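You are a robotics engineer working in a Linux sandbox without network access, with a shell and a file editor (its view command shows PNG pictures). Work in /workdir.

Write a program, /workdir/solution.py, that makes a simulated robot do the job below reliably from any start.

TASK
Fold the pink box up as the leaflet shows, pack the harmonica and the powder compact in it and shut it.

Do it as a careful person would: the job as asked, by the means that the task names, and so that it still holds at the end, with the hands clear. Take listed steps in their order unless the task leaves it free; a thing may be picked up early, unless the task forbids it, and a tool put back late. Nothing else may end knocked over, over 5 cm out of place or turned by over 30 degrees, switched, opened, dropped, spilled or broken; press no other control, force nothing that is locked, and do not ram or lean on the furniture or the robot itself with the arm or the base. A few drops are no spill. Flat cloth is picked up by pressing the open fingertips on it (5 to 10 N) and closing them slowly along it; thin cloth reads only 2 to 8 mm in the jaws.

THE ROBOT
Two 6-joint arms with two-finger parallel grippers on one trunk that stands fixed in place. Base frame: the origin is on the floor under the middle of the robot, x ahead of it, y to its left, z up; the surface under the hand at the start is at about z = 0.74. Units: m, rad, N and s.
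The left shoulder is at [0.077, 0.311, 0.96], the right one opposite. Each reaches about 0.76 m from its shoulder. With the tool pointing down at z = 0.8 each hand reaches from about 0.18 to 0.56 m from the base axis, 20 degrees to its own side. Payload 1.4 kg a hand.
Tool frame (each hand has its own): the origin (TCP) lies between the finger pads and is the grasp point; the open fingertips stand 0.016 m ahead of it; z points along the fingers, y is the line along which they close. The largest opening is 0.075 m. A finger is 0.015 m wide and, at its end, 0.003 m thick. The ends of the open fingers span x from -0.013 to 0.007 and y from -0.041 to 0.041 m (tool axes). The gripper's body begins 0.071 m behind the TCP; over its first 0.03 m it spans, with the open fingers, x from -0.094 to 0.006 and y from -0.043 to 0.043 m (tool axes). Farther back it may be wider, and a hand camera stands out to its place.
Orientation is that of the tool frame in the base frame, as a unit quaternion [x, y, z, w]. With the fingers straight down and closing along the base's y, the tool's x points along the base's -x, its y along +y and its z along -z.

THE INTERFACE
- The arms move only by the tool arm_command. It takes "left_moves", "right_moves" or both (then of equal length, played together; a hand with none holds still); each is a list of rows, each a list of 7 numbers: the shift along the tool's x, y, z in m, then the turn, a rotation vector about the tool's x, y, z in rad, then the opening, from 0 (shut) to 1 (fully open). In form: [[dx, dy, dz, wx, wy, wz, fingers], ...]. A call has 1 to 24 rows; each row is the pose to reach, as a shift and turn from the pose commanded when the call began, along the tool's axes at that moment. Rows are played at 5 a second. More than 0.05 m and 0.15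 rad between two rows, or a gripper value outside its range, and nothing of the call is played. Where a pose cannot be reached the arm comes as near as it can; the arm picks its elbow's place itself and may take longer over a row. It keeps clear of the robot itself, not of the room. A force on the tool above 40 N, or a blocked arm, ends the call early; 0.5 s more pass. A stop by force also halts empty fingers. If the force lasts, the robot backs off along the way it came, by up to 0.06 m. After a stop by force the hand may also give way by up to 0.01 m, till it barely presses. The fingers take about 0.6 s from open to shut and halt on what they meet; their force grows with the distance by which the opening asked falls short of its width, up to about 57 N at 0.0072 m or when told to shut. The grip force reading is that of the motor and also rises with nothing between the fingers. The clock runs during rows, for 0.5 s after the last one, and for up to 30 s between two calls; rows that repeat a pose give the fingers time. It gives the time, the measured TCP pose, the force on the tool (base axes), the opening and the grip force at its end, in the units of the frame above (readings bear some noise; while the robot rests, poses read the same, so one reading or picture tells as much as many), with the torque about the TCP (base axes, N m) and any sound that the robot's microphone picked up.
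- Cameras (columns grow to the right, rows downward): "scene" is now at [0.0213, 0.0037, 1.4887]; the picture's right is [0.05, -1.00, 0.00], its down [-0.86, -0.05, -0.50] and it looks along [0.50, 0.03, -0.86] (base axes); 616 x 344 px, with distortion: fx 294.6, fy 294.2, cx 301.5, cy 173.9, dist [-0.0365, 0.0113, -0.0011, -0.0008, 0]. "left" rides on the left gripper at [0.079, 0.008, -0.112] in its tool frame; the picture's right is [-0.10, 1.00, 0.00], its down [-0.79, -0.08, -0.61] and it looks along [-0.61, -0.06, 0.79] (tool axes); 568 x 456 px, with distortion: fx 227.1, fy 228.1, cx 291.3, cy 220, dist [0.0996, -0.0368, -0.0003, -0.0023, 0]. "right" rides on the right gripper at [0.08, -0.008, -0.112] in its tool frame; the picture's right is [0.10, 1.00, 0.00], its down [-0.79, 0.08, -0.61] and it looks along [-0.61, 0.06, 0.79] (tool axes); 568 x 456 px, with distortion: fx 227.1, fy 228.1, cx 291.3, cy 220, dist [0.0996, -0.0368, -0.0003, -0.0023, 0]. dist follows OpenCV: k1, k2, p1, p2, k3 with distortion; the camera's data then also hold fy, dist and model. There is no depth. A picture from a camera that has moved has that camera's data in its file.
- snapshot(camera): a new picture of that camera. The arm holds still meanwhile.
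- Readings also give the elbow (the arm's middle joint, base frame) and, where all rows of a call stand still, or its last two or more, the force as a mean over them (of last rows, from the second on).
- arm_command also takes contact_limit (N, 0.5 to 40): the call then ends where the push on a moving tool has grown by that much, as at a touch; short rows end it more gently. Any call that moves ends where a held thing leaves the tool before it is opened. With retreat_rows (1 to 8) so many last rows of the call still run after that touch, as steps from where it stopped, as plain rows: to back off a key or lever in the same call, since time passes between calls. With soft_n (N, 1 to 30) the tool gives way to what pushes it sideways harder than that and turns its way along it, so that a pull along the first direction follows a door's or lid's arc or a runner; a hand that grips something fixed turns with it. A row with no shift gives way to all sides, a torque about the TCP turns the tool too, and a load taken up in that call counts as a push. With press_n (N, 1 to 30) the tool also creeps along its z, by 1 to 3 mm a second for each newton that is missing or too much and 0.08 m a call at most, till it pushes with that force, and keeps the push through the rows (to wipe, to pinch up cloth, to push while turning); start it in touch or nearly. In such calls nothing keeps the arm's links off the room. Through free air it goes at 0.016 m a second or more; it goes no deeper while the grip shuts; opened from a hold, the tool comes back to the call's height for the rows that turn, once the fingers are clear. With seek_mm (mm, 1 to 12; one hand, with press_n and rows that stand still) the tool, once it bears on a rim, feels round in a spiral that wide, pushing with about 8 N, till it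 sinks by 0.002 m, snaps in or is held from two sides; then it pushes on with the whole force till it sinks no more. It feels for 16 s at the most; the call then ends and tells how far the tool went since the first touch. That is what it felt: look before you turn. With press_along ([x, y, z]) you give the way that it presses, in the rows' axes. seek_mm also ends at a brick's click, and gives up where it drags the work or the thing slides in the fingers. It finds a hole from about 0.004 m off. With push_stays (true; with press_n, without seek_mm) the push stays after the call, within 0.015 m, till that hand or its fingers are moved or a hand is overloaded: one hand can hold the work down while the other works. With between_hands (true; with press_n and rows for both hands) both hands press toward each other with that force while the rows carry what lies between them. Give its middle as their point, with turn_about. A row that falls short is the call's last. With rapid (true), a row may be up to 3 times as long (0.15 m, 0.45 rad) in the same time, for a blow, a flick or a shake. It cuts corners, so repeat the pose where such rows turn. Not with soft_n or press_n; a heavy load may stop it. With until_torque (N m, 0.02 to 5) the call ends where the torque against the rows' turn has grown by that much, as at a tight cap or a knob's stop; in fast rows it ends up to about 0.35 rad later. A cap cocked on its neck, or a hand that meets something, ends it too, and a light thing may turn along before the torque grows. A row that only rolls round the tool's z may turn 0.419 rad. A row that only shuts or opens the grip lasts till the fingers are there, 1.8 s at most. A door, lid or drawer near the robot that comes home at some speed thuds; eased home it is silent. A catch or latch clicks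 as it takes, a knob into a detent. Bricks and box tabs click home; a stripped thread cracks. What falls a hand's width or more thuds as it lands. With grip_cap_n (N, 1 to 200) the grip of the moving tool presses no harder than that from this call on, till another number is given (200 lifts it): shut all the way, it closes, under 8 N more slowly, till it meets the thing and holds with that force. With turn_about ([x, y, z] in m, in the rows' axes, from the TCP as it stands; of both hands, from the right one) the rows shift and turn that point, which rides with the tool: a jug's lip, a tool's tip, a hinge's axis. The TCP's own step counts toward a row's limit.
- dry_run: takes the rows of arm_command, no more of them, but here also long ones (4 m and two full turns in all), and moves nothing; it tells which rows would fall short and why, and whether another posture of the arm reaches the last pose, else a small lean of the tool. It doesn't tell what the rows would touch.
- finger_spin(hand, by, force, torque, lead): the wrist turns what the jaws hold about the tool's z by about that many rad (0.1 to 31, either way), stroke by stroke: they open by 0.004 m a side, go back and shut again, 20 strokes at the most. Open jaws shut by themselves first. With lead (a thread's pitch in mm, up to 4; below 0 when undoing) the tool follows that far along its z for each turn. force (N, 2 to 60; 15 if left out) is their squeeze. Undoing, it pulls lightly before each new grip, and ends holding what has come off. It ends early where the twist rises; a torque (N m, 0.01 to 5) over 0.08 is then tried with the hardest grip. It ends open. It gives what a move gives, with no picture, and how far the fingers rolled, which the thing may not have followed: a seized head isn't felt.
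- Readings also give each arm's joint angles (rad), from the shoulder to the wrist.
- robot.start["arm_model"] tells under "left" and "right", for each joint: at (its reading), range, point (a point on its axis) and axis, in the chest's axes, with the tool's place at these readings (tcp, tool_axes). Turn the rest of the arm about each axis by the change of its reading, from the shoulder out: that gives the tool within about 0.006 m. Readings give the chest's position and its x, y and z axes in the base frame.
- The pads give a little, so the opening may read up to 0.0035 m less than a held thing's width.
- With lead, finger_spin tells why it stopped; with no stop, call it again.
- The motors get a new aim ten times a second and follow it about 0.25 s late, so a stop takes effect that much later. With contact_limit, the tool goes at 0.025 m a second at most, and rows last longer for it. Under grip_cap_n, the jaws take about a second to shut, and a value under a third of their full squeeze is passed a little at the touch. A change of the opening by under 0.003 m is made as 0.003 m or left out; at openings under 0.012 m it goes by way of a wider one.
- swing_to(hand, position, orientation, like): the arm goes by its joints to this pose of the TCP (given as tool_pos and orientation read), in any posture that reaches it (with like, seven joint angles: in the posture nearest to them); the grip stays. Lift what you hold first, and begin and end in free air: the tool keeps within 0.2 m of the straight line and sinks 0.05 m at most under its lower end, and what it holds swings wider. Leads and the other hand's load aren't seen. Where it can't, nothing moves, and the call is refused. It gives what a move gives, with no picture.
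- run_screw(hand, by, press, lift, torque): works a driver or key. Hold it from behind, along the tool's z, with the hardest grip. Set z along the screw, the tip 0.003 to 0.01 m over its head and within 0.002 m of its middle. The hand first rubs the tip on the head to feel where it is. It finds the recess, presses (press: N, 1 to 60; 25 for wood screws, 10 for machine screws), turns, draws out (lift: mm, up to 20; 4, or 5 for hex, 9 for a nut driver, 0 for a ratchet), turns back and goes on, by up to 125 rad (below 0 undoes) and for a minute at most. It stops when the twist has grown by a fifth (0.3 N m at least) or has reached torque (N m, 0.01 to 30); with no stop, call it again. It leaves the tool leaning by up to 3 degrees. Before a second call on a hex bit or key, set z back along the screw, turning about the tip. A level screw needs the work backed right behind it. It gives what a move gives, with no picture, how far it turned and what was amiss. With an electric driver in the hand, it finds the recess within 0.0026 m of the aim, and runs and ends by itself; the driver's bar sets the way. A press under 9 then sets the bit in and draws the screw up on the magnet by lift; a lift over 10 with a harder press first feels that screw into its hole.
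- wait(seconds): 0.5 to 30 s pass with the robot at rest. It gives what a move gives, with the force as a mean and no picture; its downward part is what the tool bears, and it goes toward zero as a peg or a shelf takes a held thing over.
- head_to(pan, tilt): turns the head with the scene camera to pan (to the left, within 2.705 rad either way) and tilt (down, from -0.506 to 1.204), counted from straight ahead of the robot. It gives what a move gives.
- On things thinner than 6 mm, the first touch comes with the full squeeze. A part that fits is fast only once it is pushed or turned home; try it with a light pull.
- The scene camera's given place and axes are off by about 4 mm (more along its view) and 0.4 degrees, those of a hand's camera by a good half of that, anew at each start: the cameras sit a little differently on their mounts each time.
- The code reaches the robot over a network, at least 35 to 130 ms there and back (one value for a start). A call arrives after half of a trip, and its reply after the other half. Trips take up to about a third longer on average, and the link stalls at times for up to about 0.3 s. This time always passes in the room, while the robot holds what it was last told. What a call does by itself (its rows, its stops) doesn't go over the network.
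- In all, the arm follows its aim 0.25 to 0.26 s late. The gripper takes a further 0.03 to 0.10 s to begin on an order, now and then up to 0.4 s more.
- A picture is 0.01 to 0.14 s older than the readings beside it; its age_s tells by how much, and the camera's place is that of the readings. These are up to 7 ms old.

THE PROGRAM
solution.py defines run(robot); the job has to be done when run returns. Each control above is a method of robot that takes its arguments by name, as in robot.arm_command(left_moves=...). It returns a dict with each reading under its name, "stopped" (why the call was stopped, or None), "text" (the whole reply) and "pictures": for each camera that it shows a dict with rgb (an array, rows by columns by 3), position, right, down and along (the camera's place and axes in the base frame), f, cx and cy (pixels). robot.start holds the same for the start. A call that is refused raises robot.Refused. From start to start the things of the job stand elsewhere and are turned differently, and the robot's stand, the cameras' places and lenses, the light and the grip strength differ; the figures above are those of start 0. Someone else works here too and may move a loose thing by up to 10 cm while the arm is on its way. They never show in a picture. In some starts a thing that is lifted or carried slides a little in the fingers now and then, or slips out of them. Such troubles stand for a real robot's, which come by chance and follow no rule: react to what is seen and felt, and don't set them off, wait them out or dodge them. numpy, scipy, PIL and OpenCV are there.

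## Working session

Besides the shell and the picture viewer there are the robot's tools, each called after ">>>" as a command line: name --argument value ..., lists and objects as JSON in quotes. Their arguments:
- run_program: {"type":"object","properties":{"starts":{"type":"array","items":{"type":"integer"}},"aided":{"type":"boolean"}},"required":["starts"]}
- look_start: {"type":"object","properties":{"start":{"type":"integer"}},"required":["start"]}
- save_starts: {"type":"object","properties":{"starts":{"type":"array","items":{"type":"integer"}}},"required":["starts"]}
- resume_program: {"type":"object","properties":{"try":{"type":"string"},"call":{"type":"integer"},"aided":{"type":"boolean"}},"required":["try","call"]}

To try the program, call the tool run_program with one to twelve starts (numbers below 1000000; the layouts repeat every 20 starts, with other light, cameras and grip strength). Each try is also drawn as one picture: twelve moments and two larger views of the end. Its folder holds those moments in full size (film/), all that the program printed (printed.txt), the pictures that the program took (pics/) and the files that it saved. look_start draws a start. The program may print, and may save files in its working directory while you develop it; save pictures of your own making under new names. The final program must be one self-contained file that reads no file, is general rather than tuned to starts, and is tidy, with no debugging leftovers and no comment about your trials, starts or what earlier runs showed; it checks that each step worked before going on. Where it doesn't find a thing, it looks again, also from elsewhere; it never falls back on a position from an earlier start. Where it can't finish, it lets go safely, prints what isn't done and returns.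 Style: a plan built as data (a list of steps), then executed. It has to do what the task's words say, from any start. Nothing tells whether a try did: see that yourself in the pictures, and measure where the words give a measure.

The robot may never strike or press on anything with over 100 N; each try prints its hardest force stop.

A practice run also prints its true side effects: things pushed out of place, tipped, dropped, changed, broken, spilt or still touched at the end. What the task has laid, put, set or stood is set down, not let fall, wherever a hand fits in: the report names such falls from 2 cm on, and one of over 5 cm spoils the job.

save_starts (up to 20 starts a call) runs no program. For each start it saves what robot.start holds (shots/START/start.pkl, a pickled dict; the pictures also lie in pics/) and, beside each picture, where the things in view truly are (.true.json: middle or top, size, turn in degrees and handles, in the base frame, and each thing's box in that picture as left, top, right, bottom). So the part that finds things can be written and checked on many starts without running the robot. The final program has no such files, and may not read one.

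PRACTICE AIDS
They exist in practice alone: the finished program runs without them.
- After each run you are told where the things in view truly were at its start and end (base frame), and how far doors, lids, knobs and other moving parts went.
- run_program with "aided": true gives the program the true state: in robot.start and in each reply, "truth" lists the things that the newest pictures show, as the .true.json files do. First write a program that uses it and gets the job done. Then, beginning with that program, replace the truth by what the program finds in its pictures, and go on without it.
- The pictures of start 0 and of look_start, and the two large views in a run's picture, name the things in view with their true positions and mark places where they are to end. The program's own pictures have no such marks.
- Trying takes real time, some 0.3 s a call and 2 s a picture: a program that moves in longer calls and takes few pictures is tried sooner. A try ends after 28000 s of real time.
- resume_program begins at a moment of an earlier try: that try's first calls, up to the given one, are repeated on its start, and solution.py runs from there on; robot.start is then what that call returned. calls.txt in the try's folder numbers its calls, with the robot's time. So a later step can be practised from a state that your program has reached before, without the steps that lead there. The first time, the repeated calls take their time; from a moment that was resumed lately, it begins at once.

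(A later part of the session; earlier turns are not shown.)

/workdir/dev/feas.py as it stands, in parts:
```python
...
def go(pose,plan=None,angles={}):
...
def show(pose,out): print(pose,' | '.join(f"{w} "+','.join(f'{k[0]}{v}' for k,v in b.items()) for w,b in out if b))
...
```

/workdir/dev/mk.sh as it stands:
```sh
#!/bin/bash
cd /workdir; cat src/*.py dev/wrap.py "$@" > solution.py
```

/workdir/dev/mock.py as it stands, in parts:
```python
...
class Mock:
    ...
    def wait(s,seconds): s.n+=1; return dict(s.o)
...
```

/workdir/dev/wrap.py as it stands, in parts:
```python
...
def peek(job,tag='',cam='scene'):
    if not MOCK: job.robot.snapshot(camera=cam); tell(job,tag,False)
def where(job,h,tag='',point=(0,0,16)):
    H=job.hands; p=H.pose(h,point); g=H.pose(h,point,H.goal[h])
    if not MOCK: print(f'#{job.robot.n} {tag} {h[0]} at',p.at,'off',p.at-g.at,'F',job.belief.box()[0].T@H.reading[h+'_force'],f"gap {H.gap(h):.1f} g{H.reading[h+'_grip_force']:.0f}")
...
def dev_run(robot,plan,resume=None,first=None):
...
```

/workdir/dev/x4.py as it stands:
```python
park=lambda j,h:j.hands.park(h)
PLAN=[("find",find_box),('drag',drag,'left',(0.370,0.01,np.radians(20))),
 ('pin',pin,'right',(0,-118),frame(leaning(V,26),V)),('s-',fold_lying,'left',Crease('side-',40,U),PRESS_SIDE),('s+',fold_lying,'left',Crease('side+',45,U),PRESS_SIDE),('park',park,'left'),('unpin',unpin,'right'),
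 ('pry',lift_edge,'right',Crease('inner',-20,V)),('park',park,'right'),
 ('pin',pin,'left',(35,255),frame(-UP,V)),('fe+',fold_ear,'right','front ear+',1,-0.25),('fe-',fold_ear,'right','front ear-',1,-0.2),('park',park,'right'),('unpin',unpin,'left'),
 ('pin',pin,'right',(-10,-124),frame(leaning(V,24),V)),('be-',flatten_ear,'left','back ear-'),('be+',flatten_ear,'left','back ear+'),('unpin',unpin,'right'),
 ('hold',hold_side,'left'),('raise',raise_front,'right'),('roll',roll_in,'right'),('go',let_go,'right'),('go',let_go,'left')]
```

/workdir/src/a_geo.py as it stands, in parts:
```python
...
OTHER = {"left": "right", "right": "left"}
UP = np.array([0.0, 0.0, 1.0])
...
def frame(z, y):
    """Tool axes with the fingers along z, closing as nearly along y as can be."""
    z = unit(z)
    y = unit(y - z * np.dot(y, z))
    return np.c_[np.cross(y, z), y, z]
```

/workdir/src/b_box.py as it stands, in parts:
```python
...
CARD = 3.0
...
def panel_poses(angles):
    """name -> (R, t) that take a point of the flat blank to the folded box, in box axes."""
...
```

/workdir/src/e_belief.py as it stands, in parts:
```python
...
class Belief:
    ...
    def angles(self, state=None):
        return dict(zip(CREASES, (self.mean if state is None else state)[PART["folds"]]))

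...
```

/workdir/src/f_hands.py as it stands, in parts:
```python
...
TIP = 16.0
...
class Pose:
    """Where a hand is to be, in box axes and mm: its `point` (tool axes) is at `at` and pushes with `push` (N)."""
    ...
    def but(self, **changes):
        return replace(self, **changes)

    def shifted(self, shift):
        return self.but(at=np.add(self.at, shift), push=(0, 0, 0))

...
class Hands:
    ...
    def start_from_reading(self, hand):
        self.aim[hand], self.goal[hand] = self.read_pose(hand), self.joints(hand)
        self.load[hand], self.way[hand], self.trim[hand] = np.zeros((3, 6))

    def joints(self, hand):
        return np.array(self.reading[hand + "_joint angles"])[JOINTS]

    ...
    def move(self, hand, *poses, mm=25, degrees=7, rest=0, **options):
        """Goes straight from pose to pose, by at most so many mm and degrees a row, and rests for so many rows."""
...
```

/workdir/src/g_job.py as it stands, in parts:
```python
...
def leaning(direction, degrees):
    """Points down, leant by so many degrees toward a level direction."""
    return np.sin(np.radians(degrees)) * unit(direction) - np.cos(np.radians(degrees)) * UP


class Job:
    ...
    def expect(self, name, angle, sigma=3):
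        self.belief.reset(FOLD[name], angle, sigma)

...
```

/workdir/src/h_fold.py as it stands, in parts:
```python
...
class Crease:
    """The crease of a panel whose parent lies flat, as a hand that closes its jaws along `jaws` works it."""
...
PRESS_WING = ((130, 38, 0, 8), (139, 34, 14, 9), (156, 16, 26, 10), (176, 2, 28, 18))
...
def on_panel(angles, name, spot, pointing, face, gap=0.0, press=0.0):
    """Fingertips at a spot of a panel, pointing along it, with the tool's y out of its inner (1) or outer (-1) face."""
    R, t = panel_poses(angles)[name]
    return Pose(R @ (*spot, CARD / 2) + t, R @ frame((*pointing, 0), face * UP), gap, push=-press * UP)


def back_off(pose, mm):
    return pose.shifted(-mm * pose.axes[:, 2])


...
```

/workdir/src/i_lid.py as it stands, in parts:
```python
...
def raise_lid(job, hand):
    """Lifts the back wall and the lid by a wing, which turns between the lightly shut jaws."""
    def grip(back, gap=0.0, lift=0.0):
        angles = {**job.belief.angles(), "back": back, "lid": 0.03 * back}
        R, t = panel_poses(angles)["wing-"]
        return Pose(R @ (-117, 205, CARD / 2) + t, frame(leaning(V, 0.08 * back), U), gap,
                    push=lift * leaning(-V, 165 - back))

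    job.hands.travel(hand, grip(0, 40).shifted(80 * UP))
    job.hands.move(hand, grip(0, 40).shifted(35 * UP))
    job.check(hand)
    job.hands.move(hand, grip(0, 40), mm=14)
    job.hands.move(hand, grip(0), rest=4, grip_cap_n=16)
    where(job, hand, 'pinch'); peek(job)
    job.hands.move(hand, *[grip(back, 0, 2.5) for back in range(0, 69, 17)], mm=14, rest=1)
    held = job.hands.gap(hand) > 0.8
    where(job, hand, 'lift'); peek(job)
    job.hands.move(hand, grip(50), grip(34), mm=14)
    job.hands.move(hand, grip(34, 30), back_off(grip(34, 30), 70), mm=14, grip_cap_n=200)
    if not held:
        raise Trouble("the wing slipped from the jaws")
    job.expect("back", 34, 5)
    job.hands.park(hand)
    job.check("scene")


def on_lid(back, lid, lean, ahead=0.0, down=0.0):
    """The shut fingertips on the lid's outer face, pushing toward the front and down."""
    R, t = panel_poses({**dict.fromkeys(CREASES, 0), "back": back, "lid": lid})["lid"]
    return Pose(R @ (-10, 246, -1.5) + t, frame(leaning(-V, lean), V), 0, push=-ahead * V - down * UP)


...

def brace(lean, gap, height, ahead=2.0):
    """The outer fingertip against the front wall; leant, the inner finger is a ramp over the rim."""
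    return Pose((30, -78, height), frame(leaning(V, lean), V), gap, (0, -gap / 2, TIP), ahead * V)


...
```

```bash
cd /workdir; export OMP_NUM_THREADS=1; ls runs/068_start10/*.pkl; head -22 runs/068_start10/printed.txt | cut -c1-130; python3 - <<'E'
s=open('src/i_lid.py').read()
s=s.replace('''        angles = {**job.belief.angles(), "back": back, "lid": 0.03 * back}
        R, t = panel_poses(angles)["wing-"]
        return Pose(R @ (-117, 205, CARD / 2) + t, frame(leaning(V, 0.08 * back), U), gap,
                    push=lift * leaning(-V, 165 - back))
''','''        angles = {**job.belief.angles(), "back": back, "lid": 0.03 * back, "wing-": 97}
        slant = np.radians(0.95 * back)
        pose = on_panel(angles, "wing-", (-115, 205), (np.cos(slant), -np.sin(slant)), 1, gap)
        return pose.but(push=lift * leaning(-V, 165 - back))
''')
s=s.replace("grip(50), grip(34), mm=14","grip(50, 0, 1), grip(32), mm=14").replace("grip(34, 30), back_off(grip(34, 30), 70)","grip(32, 30), back_off(grip(32, 30), 70)").replace('job.expect("back", 34, 5)','job.expect("back", 24, 6)')
open('src/i_lid.py','w').write(s)
E
cat > dev/y1.py <<'E'
LID=[('flap',fold_lying,'left',Crease('flap',-30,V),PRESS_WING),('raise',raise_lid,'left'),('tip',tip_lid,'left'),('shut',shut_lid,'left')]
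E
dev/mk.sh dev/x4.py dev/y1.py; cat > /tmp/f.py <<'E'
import sys; sys.path.insert(0,'/workdir/dev'); sys.argv=['x','v']
from feas import *
exec(open('/workdir/dev/clear.py').read(),G); A={**G['TRAY'],'front':90,'rim':82,'inner':98,'wing-':96,'wing+':96}
LIM['arms']=40; LIM['stand']=25
H=G['Hands']; _m=H.move; N={}
def mv(self,hand,*poses,**k):
    _m(self,hand,*poses,**k)
    for p in poses:
        for n,v in G['near'](p,A,30).items(): N[n]=min(N.get(n,99),v)
H.move=mv
go((374,-51,-6),G['LID'][:1],A); print(N); H.move=_m
for p in itertools.product((374,),(-110,-51,0),(-6,)): show(p,go(p,[('hf',G['hold_front'],'right')]+G['LID'],A))
E
python3 /tmp/f.py
```

```text
runs/068_start10/looks.pkl
runs/068_start10/state_248.pkl
runs/068_start10/state_285.pkl
runs/068_start10/state_315.pkl
runs/068_start10/state_327.pkl
runs/068_start10/state_332.pkl
runs/068_start10/state_335.pkl
runs/068_start10/state_361.pkl
== 1 w+ @248 t=414.1
#251 l(106, 268) box(374,-48,-6) err[-0.3 -5.2 -0.1] w-=96/88
#254 grip l at [ 95.6 226.4   0.7] off [ 1.4  0.4 -0.4] F [-5.9  1.5 24.9] gap 66.0 g15
#255 tilt l at [ 57.8 227.9  -1.8] off [-2.7  1.9 -4.8] F [ 1.3 -1.5 19.6] gap 50.0 g0
#256  box(374,-48,-6) w+=10
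#261 grip l at [ 96. 225.  -0.] off [ 1.8 -1.  -1.1] F [ 0.5 -2.1 26.5] gap 63.5 g14
#262 tilt l at [ 56.5 226.3  -1.6] off [-4.   0.3 -4.6] F [ 2.2  0.2 22.9] gap 56.0 g9
#263  box(374,-48,-6) w+=41
#268 grip l at [ 95.1 225.    0.2] off [ 0.9 -1.  -0.8] F [-4.2 -0.2 25.7] gap 62.5 g15
#269 tilt l at [ 55.8 226.8  -1.1] off [-4.7  0.8 -4.1] F [ 1.2 -0.6 21.3] gap 55.0 g6
#270  box(374,-49,-6) w+=48 rim=85
#274 l(90, 271) box(374,-49,-6) err[-0.6 -4.2 -0.2] w+=20/19 w-=96/88
#284 l(120, 273) box(372,-51,-4) err[-0.9 -2.8 -0.2] w+=97/88 w-=96/88
== 2 flap @285 t=472.5
#288 l(94, 160) box(372,-51,-4) err[ 0.3 -3.6 -0.6] w-=96/88 w+=97/88
#291 grip l at [ -2.5 300.4   0.4] off [-2.5  4.2 -0.7] F [-1.  -3.3 26.2] gap 64.0 g11
#292 tilt l at [ -2.7 261.8   0.6] off [-2.7 -0.7 -2.4] F [-9.1  2.7 28.7] gap 57.5 g4
#293  box(372,-51,-4) flap=32
#298 grip l at [ -0.8 298.9   0.4] off [-0.8  2.7 -0.7] F [ 1.9 -2.4 25.4] gap 64.0 g10
#299 tilt l at [ -0.9 260.1   0.5] off [-0.9 -2.4 -2.5] F [-4.   1.2 27.5] gap 58.0 g8
#300  box(372,-51,-4) flap=42 w+=88
#304 l(73, 144) box(372,-51,-4) err[ 0.2 -4.3 -0.7] flap=16/17 w-=96/88 w+=86/89
{'lid': -1, 'flap': 0, 'wing+': 6, 'table': -2}
(374, -110, -6) raise a8 | shut a39
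(374, -51, -6) raise a12 | shut a39
(374, 0, -6) raise a17 | shut a39
```

```bash
cd /workdir; sed -i 's/range(0, 69, 17)/range(0, 65, 16)/' src/i_lid.py; cat > dev/y1.py <<'E'
LID=[('flap',fold_lying,'left',Crease('flap',-40,V),PRESS_WING),('raise',raise_lid,'left'),('tip',tip_lid,'left'),('shut',shut_lid,'left')]
def run(robot): dev_run(robot,LID,('068_start10',285),0)
E
dev/mk.sh dev/x4.py dev/y1.py
```

```text
(no output)
```

>>> resume_program --try "068_start10" --call 285 --aided true

```text
start 10: the program ran to its end; ended at 583 s after 73 calls; force stops 0; side effects: none; picture: runs/070_start10/film.png
truly, at the start (base frame, m): pink box middle [0.351, 0.054, 0.741], turned 23.0 degrees; harmonica middle [0.589, 0.187, 0.749], turned -7.0 degrees; pink box inside top [0.35, 0.056, 0.743], turned 23.0 degrees; powder compact middle [0.608, -0.156, 0.748], turned -63.0 degrees; cedar ring middle [0.335, 0.505, 0.79], turned -81.0 degrees; folded orange t-shirt middle [0.336, 0.51, 0.771], turned -89.0 degrees; folded red t-shirt middle [0.335, 0.502, 0.75], turned -91.0 degrees; pink box left front ear middle [0.29, -0.084, 0.741], turned to -0.0 degrees (shut 90.0, open 0.0); pink box wall top middle [0.406, -0.074, 0.741], turned to -0.0 degrees (shut 90.0, open 0.0); pink box inner wall middle [0.419, -0.104, 0.741], turned to -0.0 degrees (shut 90.0, open 0.0); pink box front wall middle [0.393, -0.044, 0.741], turned to -0.0 degrees (shut 90.0, open 0.0); pink box left side middle [0.249, 0.01, 0.741], turned to -0.0 degrees (shut 90.0, open 0.0); pink box right front ear middle [0.494, 0.004, 0.741], turned to -0.0 degrees (shut 90.0, open 0.0); pink box lid flap middle [0.232, 0.333, 0.741], turned to 0.0 degrees (shut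 90.0, open 0.0); pink box left back ear middle [0.209, 0.105, 0.741], turned to 0.0 degrees (shut 90.0, open 0.0); blue shorts middle [0.571, 0.48, 0.775], its own corners (two of the hem, then the upper outer ends) [[0.522, 0.496, 0.745], [0.564, 0.38, 0.745], [0.605, 0.428, 0.745], [0.602, 0.473, 0.745]], the middle of its top edge [0.665, 0.509, 0.749], 26% lying open
truly, at the end (base frame, m): pink box middle [0.373, -0.066, 0.741], turned 0.0 degrees; harmonica middle [0.589, 0.187, 0.749], turned -7.0 degrees; pink box inside top [0.373, -0.064, 0.743], turned 0.0 degrees; powder compact middle [0.608, -0.156, 0.748], turned -63.0 degrees; cedar block middle [0.295, -0.435, 0.779], turned -73.0 degrees; brush middle [0.37, -0.435, 0.784], turned -88.0 degrees; folded grey shorts middle [0.336, -0.432, 0.763], turned -89.0 degrees; folded black shorts middle [0.323, -0.442, 0.747], turned -91.0 degrees; cedar ring middle [0.335, 0.505, 0.79], turned -81.0 degrees; folded orange t-shirt middle [0.336, 0.51, 0.771], turned -89.0 degrees; folded red t-shirt middle [0.335, 0.502, 0.75], turned -91.0 degrees; pink box wall top middle [0.373, -0.139, 0.801], turned to 86.4 degrees (shut 90.0, open 0.0); pink box front wall middle [0.373, -0.143, 0.771], turned to 89.5 degrees (shut 90.0, open 0.0); pink box inner wall middle [0.373, -0.136, 0.772], turned to 92.8 degrees (shut 90.0, open 0.0); green t-shirt middle [0.57, -0.401, 0.776], its own corners (two of the hem, then the upper outer ends) [[0.491, -0.405, 0.745], [0.563, -0.397, 0.745], [0.619, -0.499, 0.745], [0.515, -0.324, 0.745]], the middle of its top edge [0.654, -0.424, 0.749], 21% lying open; pink box lid flap middle [0.374, 0.012, 0.951], turned to -8.4 degrees (shut 90.0, open 0.0)
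truly, parts that move: pink box left front ear turns from 90 (shut) to 0 (open) degrees: -0 at the start, -0 to -0 on the way, -0 at the end; pink box wall top turns from 90 (shut) to 0 (open) degrees: -0 at the start, -0 to 87.1 on the way, 86.4 at the end; pink box inner wall turns from 90 (shut) to 0 (open) degrees: -0 at the start, -0 to 95.5 on the way, 92.8 at the end; pink box front wall turns from 90 (shut) to 0 (open) degrees: -0 at the start, -0 to 90.4 on the way, 89.5 at the end; pink box left side turns from 90 (shut) to 0 (open) degrees: -0 at the start, -0 to 89.6 on the way, 89.6 at the end; pink box right front ear turns from 90 (shut) to 0 (open) degrees: -0 at the start, -0 to 89.9 on the way, 89.9 at the end; pink box lid flap turns from 90 (shut) to 0 (open) degrees: 0 at the start, -57.4 to 172 on the way, -8.4 at the end; pink box left back ear turns from 90 (shut) to 0 (open) degrees: 0 at the start, 0 to 90.1 on the way, 89.3 at the end
== 0 flap @285 t=472.5
#288 l(91, 182) box(372,-51,-4) err[-1.8 -4.  -0.8] w-=96/88 w+=97/88
#291 grip l at [-41.1 299.5   0.4] off [-1.1  3.3 -0.7] F [ 1.  -2.  24.9] gap 64.0 g14
#292 tilt l at [-41.8 262.6   0.2] off [-1.8  0.1 -2.8] F [-2.2  1.  26.9] gap 57.8 g8
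#293  box(372,-51,-4) flap=31
#298 grip l at [-40.  299.5   0.5] off [-0.   3.3 -0.6] F [ 0.6 -2.1 25.4] gap 62.8 g15
#299 tilt l at [-40.5 263.3  -0.4] off [-0.5  0.8 -3.4] F [-2.8  1.7 26.2] gap 54.0 g8
#300  box(372,-51,-4) flap=41
#304 l(78, 169) box(372,-51,-4) err[-1.2 -5.  -1.1] flap=16/16 w-=96/88 w+=97/88
#315 l(83, 188) box(372,-53,-4) err[-0.8 -4.  -1.2] flap=99/88 w-=96/88 w+=97/88
== 1 raise @316 t=521.6
#319 l(107, 260) box(372,-53,-4) err[-2.9 -5.1 -0.9] w-=96/88 flap=99/89 w+=97/88
#321 pinch l at [-73.9 203.7  34.3] off [-1.5 -1.3 -4.9] F [-1.3  1.8  1.3] gap 2.5 g17
#322  box(372,-53,-4)
#323 lift l at [-73.9  97.6 127.1] off [-1.5  1.2 -6. ] F [-3.1  6.  -3.3] gap 2.5 g18
#324  box(371,-54,-4,tilt1) inner=93 rim=87 lid=-4 back=64
#328 s(197, 301) box(372,-53,-5) err[ 0.5 -7.2  0.6] inner=93/98 rim=87/82 back=18/18 flap=99/89 w+=97/88
== 2 tip @328 t=543.9
#330 start l at [-12.9 254.7  35.6] off [-2.9  3.9 -2.8] F [ 2.2  2.6 -1.8] gap 0.0 g39
#331  box(372,-53,-5) lid=-1
#333 tip l at [-11.7  28.7 152.8] off [-1.7  0.6 -6.5] F [-3.8  1.5  1. ] gap 0.0 g40
#334  box(372,-53,-5) lid=29 back=90
== 3 shut @334 t=554.8
#336 brace r at [ 29.6 -74.   49. ] off [-0.4  4.   0. ] F [0.8 0.3 2.3] gap 27.5 g0
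#337  box(374,-51,0,tilt1)
#338 down l at [-10.5  16.4 142.3] off [-0.5  3.1 -8.1] F [-2.8  2.2  0.7] gap 0.0 g40
#339  box(374,-51,0) lid=38
#340 down l at [-10.    4.4 131.9] off [-0.   2.9 -8.9] F [-3.3  2.3  1. ] gap 0.0 g39
#341  box(374,-51,0) lid=48
#342 down l at [-10.5  -7.1 115.3] off [ -0.5   4.1 -11.2] F [-2.1  3.   0.7] gap 0.0 g40
#343  box(373,-52,1) lid=59
#344 down l at [-10.  -13.5 108.9] off [ 0.   5.9 -4.6] F [-3.6  4.3  3.8] gap 0.0 g39
#345  box(373,-55,2) lid=63
#346 down l at [ -7.8 -24.7 101.5] off [ 2.2  4.1 10.9] F [-3.6  5.5  8.3] gap 0.0 g39
#347  box(374,-63,2) lid=67 flap=102
#349  box(373,-75,-2) lid=73 flap=50 back=87
#350 down l at [ -9.  -30.3  64.9] off [1.  2.4 0.7] F [-1.6  3.7  6.8] gap 0.0 g39
#351  box(372,-64,0) lid=92 flap=-29 be+=90
#352 press l at [ -9.1 -29.2  60.2] off [ 0.9  3.5 -4. ] F [-1.1  3.  11.9] gap 0.0 g39
#353  box(372,-64,0) lid=94 flap=-57
#355  box(372,-66,0) lid=67 flap=-9 back=85
#358  box(373,-66,0)
== end @358 t=582.8
```

```bash
cd /workdir; export OMP_NUM_THREADS=1; python3 - <<'E'
s=open('src/i_lid.py').read()
a=s.index('def brace')
s=s[:a]+'''def brace(lean, gap, height, ahead=1.3):
    """The outer fingertip against the front wall, the inner one clear of it."""
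    return Pose((30, -78, height), frame(leaning(V, lean), V), gap, (0, -gap / 2, TIP), ahead * V)


def shut_lid(job, hand):
    """Lowers the lid while the other hand braces the box and tucks the flap in, and presses it home."""
    hands, helper, braced = job.hands, OTHER[hand], brace(55, 27, 47)
    hands.move(helper, brace(0, 10, 28).but(gap=0))
    hands.move(helper, brace(0, 10, 28), brace(0, 22, 34), brace(10, 27, 45), braced, mm=6, degrees=5)
    where(job, helper, 'brace', braced.point); peek(job)
    halfway = on_lid(90, 50, 48, 1.6, 2)
    hands.move(hand, on_lid(90, 37, 50, 2.1, 1.6), halfway, mm=6, rest=1); where(job, hand, 'down'); peek(job)
    sag = hands.pose(hand).at - halfway.at
    slid = (hands.pose(helper, braced.point).at - braced.at) * V

    def lowered(lid, lean, ahead, down):
        pose = on_lid(90, lid, lean, ahead, down)
        return pose.but(at=pose.at + slid - sag * UP)

    tuck = Pose(slid + (25, -59, 84), braced.axes, 0, push=V)
    hands.move(hand, lowered(58, 47, 1.2, 2.2), mm=6)
    hands.move(helper, back_off(braced, 34), tuck.shifted(-32 * V), mm=10)
    hands.move(hand, lowered(66, 46, 1.1, 2.4), mm=6, rest=1); where(job, hand, 'down'); peek(job)
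    hands.move(helper, tuck, mm=5, rest=1); where(job, helper, 'tuck'); peek(job)
    hands.move(hand, lowered(76, 44, 1.5, 3), mm=5, rest=1); where(job, hand, 'down'); peek(job)
    hands.move(helper, tuck.shifted((0, -50, 10))); peek(job)
    hands.move(hand, lowered(88, 40, 1.5, 4), mm=5, rest=1); where(job, hand, 'down'); peek(job)
    hands.move(hand, on_lid(90, 90, 40, 2, 12), rest=2); where(job, hand, 'press'); peek(job)
    hands.move(hand, on_lid(90, 90, 40), on_lid(90, 90, 40).shifted(60 * UP), mm=8); peek(job)
    hands.park(helper)
    hands.park(hand); peek(job)
'''
s=s.replace("R @ (-10, 246, -1.5)","R @ (15, 246, -1.5)")
open('src/i_lid.py','w').write(s)
E
cat > dev/y1.py <<'E'
LID=[('tip',tip_lid,'left'),('shut',shut_lid,'left')]
def run(robot): dev_run(robot,LID,('070_start10',328),0)
E
dev/mk.sh dev/x4.py dev/y1.py; cat > /tmp/f.py <<'E'
import sys; sys.path.insert(0,'/workdir/dev'); sys.argv=['x','v']
from feas import *
exec(open('/workdir/dev/clear.py').read(),G); A={**G['TRAY'],'front':90,'rim':82,'inner':98,'wing-':94,'back':20}
LIM['arms']=40; LIM['stand']=25
for p in itertools.product((374,),(-110,-51,0),(-6,)): show(p,go(p,[('hf',G['hold_front'],'right')]+G['LID'],A))
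E
python3 /tmp/f.py
```

```text
(374, -110, -6) shut a15
(374, -51, -6) shut a15
(374, 0, -6) shut a15
```

>>> resume_program --try "070_start10" --call 328 --aided true

```text
start 10: the program ran to its end; ended at 587 s after 30 calls; force stops 0; side effects: none; picture: runs/071_start10/film.png
truly, at the start (base frame, m): pink box middle [0.351, 0.054, 0.741], turned 23.0 degrees; harmonica middle [0.589, 0.187, 0.749], turned -7.0 degrees; pink box inside top [0.35, 0.056, 0.743], turned 23.0 degrees; powder compact middle [0.608, -0.156, 0.748], turned -63.0 degrees; cedar ring middle [0.335, 0.505, 0.79], turned -81.0 degrees; folded orange t-shirt middle [0.336, 0.51, 0.771], turned -89.0 degrees; folded red t-shirt middle [0.335, 0.502, 0.75], turned -91.0 degrees; pink box left front ear middle [0.29, -0.084, 0.741], turned to -0.0 degrees (shut 90.0, open 0.0); pink box wall top middle [0.406, -0.074, 0.741], turned to -0.0 degrees (shut 90.0, open 0.0); pink box inner wall middle [0.419, -0.104, 0.741], turned to -0.0 degrees (shut 90.0, open 0.0); pink box front wall middle [0.393, -0.044, 0.741], turned to -0.0 degrees (shut 90.0, open 0.0); pink box left side middle [0.249, 0.01, 0.741], turned to -0.0 degrees (shut 90.0, open 0.0); pink box right front ear middle [0.494, 0.004, 0.741], turned to -0.0 degrees (shut 90.0, open 0.0); pink box lid flap middle [0.232, 0.333, 0.741], turned to 0.0 degrees (shut 90.0, open 0.0); pink box left back ear middle [0.209, 0.105, 0.741], turned to 0.0 degrees (shut 90.0, open 0.0); blue shorts middle [0.571, 0.48, 0.775], its own corners (two of the hem, then the upper outer ends) [[0.522, 0.496, 0.745], [0.564, 0.38, 0.745], [0.605, 0.428, 0.745], [0.602, 0.473, 0.745]], the middle of its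 top edge [0.665, 0.509, 0.749], 26% lying open
truly, at the end (base frame, m): pink box middle [0.375, -0.062, 0.741], turned -6.0 degrees; harmonica middle [0.589, 0.187, 0.749], turned -7.0 degrees; pink box inside top [0.375, -0.061, 0.743], turned -6.0 degrees; powder compact middle [0.608, -0.156, 0.748], turned -63.0 degrees; cedar block middle [0.295, -0.435, 0.779], turned -73.0 degrees; brush middle [0.37, -0.435, 0.784], turned -88.0 degrees; folded grey shorts middle [0.336, -0.432, 0.763], turned -89.0 degrees; cedar ring middle [0.334, 0.504, 0.79], turned -81.0 degrees; folded black shorts middle [0.323, -0.442, 0.747], turned -91.0 degrees; folded orange t-shirt middle [0.335, 0.509, 0.771], turned -89.0 degrees; folded red t-shirt middle [0.335, 0.502, 0.75], turned -91.0 degrees; pink box wall top middle [0.368, -0.136, 0.801], turned to 86.5 degrees (shut 90.0, open 0.0); pink box front wall middle [0.367, -0.139, 0.771], turned to 89.5 degrees (shut 90.0, open 0.0); pink box inner wall middle [0.368, -0.132, 0.772], turned to 92.8 degrees (shut 90.0, open 0.0); green t-shirt middle [0.57, -0.401, 0.776], its own corners (two of the hem, then the upper outer ends) [[0.491, -0.405, 0.745], [0.563, -0.397, 0.745], [0.619, -0.499, 0.745], [0.515, -0.324, 0.745]], the middle of its top edge [0.654, -0.424, 0.749], 21% lying open; blue shorts middle [0.566, 0.456, 0.775], its own corners (two of the hem, then the upper outer ends) [[0.516, 0.469, 0.745], [0.565, 0.356, 0.745], [0.603, 0.406, 0.745], [0.598, 0.451, 0.745]], the middle of its top edge [0.658, 0.491, 0.749], 26% lying open
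truly, parts that move: pink box left front ear turns from 90 (shut) to 0 (open) degrees: -0 at the start, -0 to -0 on the way, -0 at the end; pink box wall top turns from 90 (shut) to 0 (open) degrees: -0 at the start, -0 to 87.1 on the way, 86.5 at the end; pink box inner wall turns from 90 (shut) to 0 (open) degrees: -0 at the start, -0 to 95 on the way, 92.8 at the end; pink box front wall turns from 90 (shut) to 0 (open) degrees: -0 at the start, -0 to 90.4 on the way, 89.5 at the end; pink box left side turns from 90 (shut) to 0 (open) degrees: -0 at the start, -0 to 89.6 on the way, 89.6 at the end; pink box right front ear turns from 90 (shut) to 0 (open) degrees: -0 at the start, -0 to -0 on the way, -0 at the end; pink box lid flap turns from 90 (shut) to 0 (open) degrees: 0 at the start, 0 to 172 on the way, 98.6 at the end; pink box left back ear turns from 90 (shut) to 0 (open) degrees: 0 at the start, 0 to 90.1 on the way, 89.3 at the end
== 0 tip @328 t=543.9
#330 start l at [ 21.3 259.5  47.4] off [6.3 8.7 9. ] F [2.2 5.4 2.5] gap 0.0 g39
#331  box(372,-53,-5) lid=-1
#333 tip l at [ 12.9  28.8 151.5] off [-2.1  0.8 -7.8] F [-3.9  2.9  1.2] gap 0.0 g39
#334  box(372,-53,-5) lid=29 back=90
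== 1 shut @334 t=554.9
#336 brace r at [ 29.3 -76.2  45.3] off [-0.7  1.8 -1.7] F [ 0.4 -1.4  3. ] gap 27.5 g0
#337  box(374,-52,-4,tilt1)
#338 down l at [ 14.   -2.5 122.6] off [ -1.    2.7 -11.3] F [-1.7  2.6  0.6] gap 0.0 g39
#339  box(374,-53,-4) lid=54
#342 down l at [ 13.5 -15.8 109.9] off [-1.5  4.4 -9.8] F [-2.9  2.8  2.2] gap 0.0 g40
#343  box(374,-58,-5) lid=63
#344 tuck r at [ 24.1 -56.5  82.3] off [-0.9  0.7 -1.7] F [ 5.  -1.7 -1.7] gap 0.0 g39
#345  box(374,-58,-5) flap=116
#346 down l at [ 12.9 -22.5  92.8] off [-2.1  4.5 -9.1] F [-4.4  3.3  2.1] gap 0.0 g39
#347  box(374,-58,-4) lid=73 flap=129
#349  box(374,-58,-5) flap=100
#350 down l at [ 10.8 -24.1  63.6] off [ -4.2   6.6 -15.7] F [-2.9  2.2  2.1] gap 0.0 g39
#351  box(374,-57,-5) lid=91
#352 press l at [ 10.9 -23.   57.6] off [-4.1  9.7 -6.6] F [-5.5  6.  14.6] gap 0.0 g38
#353  box(373,-57,-4) lid=93 flap=103
#355  box(374,-63,-5) lid=68 flap=99 back=85
#358  box(375,-62,-6)
== end @358 t=586.4
```

```bash
cd /workdir; export OMP_NUM_THREADS=1
cat > dev/y2.py <<'E'
def test(job,hand):
    H=job.hands; H.reading=job.robot.wait(seconds=0.5); H.start_from_reading('right'); 
    H.goal[hand]=H.joints(hand); H.load[hand]*=0
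    H.aim={h:tuple(a) for h,a in pickle.load(open('/tmp/aim.pkl','rb')).items()} if 0 else H.aim
def go(job,hand):
    hands,helper,braced=job.hands,'right',brace(55,27,47)
    hands.move(helper, brace(0, 10, 28).but(gap=0))
    hands.move(helper, brace(0, 10, 28), brace(0, 22, 34), brace(10, 27, 45), braced, mm=6, degrees=5)
    halfway = on_lid(90, 50, 48, 1.6, 2)
    hands.move(hand, on_lid(90, 37, 50, 2.1, 1.6), halfway, mm=6, rest=1)
    sag = hands.pose(hand).at - halfway.at
    slid = (hands.pose(helper, braced.point).at - braced.at) * V
    def lowered(lid, lean, ahead, down):
        pose = on_lid(90, lid, lean, ahead, down)
        return pose.but(at=pose.at + slid - sag * UP)
    tuck = Pose(slid + (25, -63, 84), braced.axes, 0, push=V)
    hands.move(hand, lowered(58, 47, 1.2, 2.2), mm=6)
    hands.move(helper, back_off(braced, 34), tuck.shifted(-32 * V), mm=10)
    hands.move(hand, lowered(66, 46, 1.1, 2.4), mm=6, rest=1)
    hands.move(helper, tuck, mm=5, rest=1)
    hands.move(hand, lowered(76, 44, 1.5, 3), mm=5, rest=1)
    hands.move(helper, tuck.shifted((0, -50, 10)))
    hands.move(hand, on_lid(90, 90, 40, 2, 8), mm=5, rest=1); peek(job,'down')
def hold(job,hand):
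    hands=job.hands
    for _ in range(3): job.robot.wait(seconds=30)
    hands.move(hand, on_lid(90, 90, 40), on_lid(90, 90, 40).shifted(60 * UP), mm=8); peek(job,'after 90s')
    job.robot.wait(seconds=20); peek(job,'later')
def front(job,hand):
    hands=job.hands; p=Pose((10,-62,63),frame(leaning(-V,25),V),0)
    hands.move(hand,p.shifted((0,10,70)),p.shifted((0,3,30)),p.but(push=-8*UP),mm=6); peek(job)
    hands.move(hand,p.but(push=-26*UP),rest=3); where(job,hand); peek(job)
    hands.move(hand,p,p.shifted(70*UP),mm=8); peek(job,'after press')
def run(robot): dev_run(robot,[('go',go,'left'),('hold',hold,'left'),('front',front,'left')],('071_start10',334),0)
E
dev/mk.sh dev/x4.py dev/y2.py
```

```text
(no output)
```

>>> resume_program --try "071_start10" --call 334 --aided true

```text
start 10: the program ran to its end; ended at 701 s after 24 calls; force stops 0; side effects: parcel box lid is still touched; picture: runs/072_start10/film.png
truly, at the start (base frame, m): pink box middle [0.351, 0.054, 0.741], turned 23.0 degrees; harmonica middle [0.589, 0.187, 0.749], turned -7.0 degrees; pink box inside top [0.35, 0.056, 0.743], turned 23.0 degrees; powder compact middle [0.608, -0.156, 0.748], turned -63.0 degrees; cedar ring middle [0.335, 0.505, 0.79], turned -81.0 degrees; folded orange t-shirt middle [0.336, 0.51, 0.771], turned -89.0 degrees; folded red t-shirt middle [0.335, 0.502, 0.75], turned -91.0 degrees; pink box left front ear middle [0.29, -0.084, 0.741], turned to -0.0 degrees (shut 90.0, open 0.0); pink box wall top middle [0.406, -0.074, 0.741], turned to -0.0 degrees (shut 90.0, open 0.0); pink box inner wall middle [0.419, -0.104, 0.741], turned to -0.0 degrees (shut 90.0, open 0.0); pink box front wall middle [0.393, -0.044,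 0.741], turned to -0.0 degrees (shut 90.0, open 0.0); pink box left side middle [0.249, 0.01, 0.741], turned to -0.0 degrees (shut 90.0, open 0.0); pink box right front ear middle [0.494, 0.004, 0.741], turned to -0.0 degrees (shut 90.0, open 0.0); pink box lid flap middle [0.232, 0.333, 0.741], turned to 0.0 degrees (shut 90.0, open 0.0); pink box left back ear middle [0.209, 0.105, 0.741], turned to 0.0 degrees (shut 90.0, open 0.0); blue shorts middle [0.571, 0.48, 0.775], its own corners (two of the hem, then the upper outer ends) [[0.522, 0.496, 0.745], [0.564, 0.38, 0.745], [0.605, 0.428, 0.745], [0.602, 0.473, 0.745]], the middle of its top edge [0.665, 0.509, 0.749], 26% lying open
truly, at the end (base frame, m): pink box middle [0.375, -0.071, 0.741], turned -6.0 degrees; harmonica middle [0.589, 0.187, 0.749], turned -7.0 degrees; pink box inside top [0.375, -0.069, 0.743], turned -6.0 degrees; powder compact middle [0.608, -0.156, 0.748], turned -63.0 degrees; pink box lid flap middle [0.369, -0.126, 0.837], turned to 98.6 degrees (shut 90.0, open 0.0); pink box wall top middle [0.367, -0.144, 0.801], turned to 86.5 degrees (shut 90.0, open 0.0); pink box lid middle [0.376, -0.055, 0.831], turned to 69.6 degrees (shut 90.0, open 0.0); pink box front wall middle [0.366, -0.147, 0.771], turned to 89.5 degrees (shut 90.0, open 0.0); pink box inner wall middle [0.367, -0.14, 0.772], turned to 92.8 degrees (shut 90.0, open 0.0); pink box right lid wing middle [0.449, -0.075, 0.812], turned to 96.7 degrees (shut 90.0, open 0.0); pink box left lid wing middle [0.301, -0.059, 0.812], turned to 96.7 degrees (shut 90.0, open 0.0); pink box right side middle [0.455, -0.08, 0.771], turned to 90.9 degrees (shut 90.0, open 0.0); pink box left side middle [0.293, -0.062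, 0.771], turned to 89.7 degrees (shut 90.0, open 0.0); pink box back wall middle [0.383, 0.008, 0.771], turned to 85.5 degrees (shut 90.0, open 0.0); pink box right back ear middle [0.434, -0.004, 0.771], turned to 89.8 degrees (shut 90.0, open 0.0); pink box left back ear middle [0.33, 0.008, 0.771], turned to 89.3 degrees (shut 90.0, open 0.0)
truly, parts that move: pink box left front ear turns from 90 (shut) to 0 (open) degrees: -0 at the start, -0 to -0 on the way, -0 at the end; pink box wall top turns from 90 (shut) to 0 (open) degrees: -0 at the start, -0 to 87.1 on the way, 86.5 at the end; pink box inner wall turns from 90 (shut) to 0 (open) degrees: -0 at the start, -0 to 93.5 on the way, 92.8 at the end; pink box front wall turns from 90 (shut) to 0 (open) degrees: -0 at the start, -0 to 90.3 on the way, 89.5 at the end; pink box left side turns from 90 (shut) to 0 (open) degrees: -0 at the start, -0 to 89.8 on the way, 89.7 at the end; pink box right front ear turns from 90 (shut) to 0 (open) degrees: -0 at the start, -0 to -0 on the way, -0 at the end; pink box lid flap turns from 90 (shut) to 0 (open) degrees: 0 at the start, 0 to 118.9 on the way, 98.6 at the end; pink box left back ear turns from 90 (shut) to 0 (open) degrees: 0 at the start, 0 to 91.6 on the way, 89.3 at the end
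== 0 go @334 t=554.9
#345 down box(374,-58,-5) lid=93 flap=104
== 1 hold @345 t=574.8
#350 after 90s box(375,-64,-5) lid=68 flap=99 back=85 be+=90
#352 later box(375,-64,-5)
== 2 front @352 t=669.5
#354  box(374,-67,-6) lid=93 flap=101 back=90 be-=92
#355  l at [  7.5 -49.5  55.4] off [-2.5 12.5 -7.6] F [-2.2  2.3 18.7] gap 0.0 g39
#356  box(374,-67,-6)
#358 after press box(375,-71,-6) flap=99 lid=70 back=86 be-=89
== end @358 t=700.8
```

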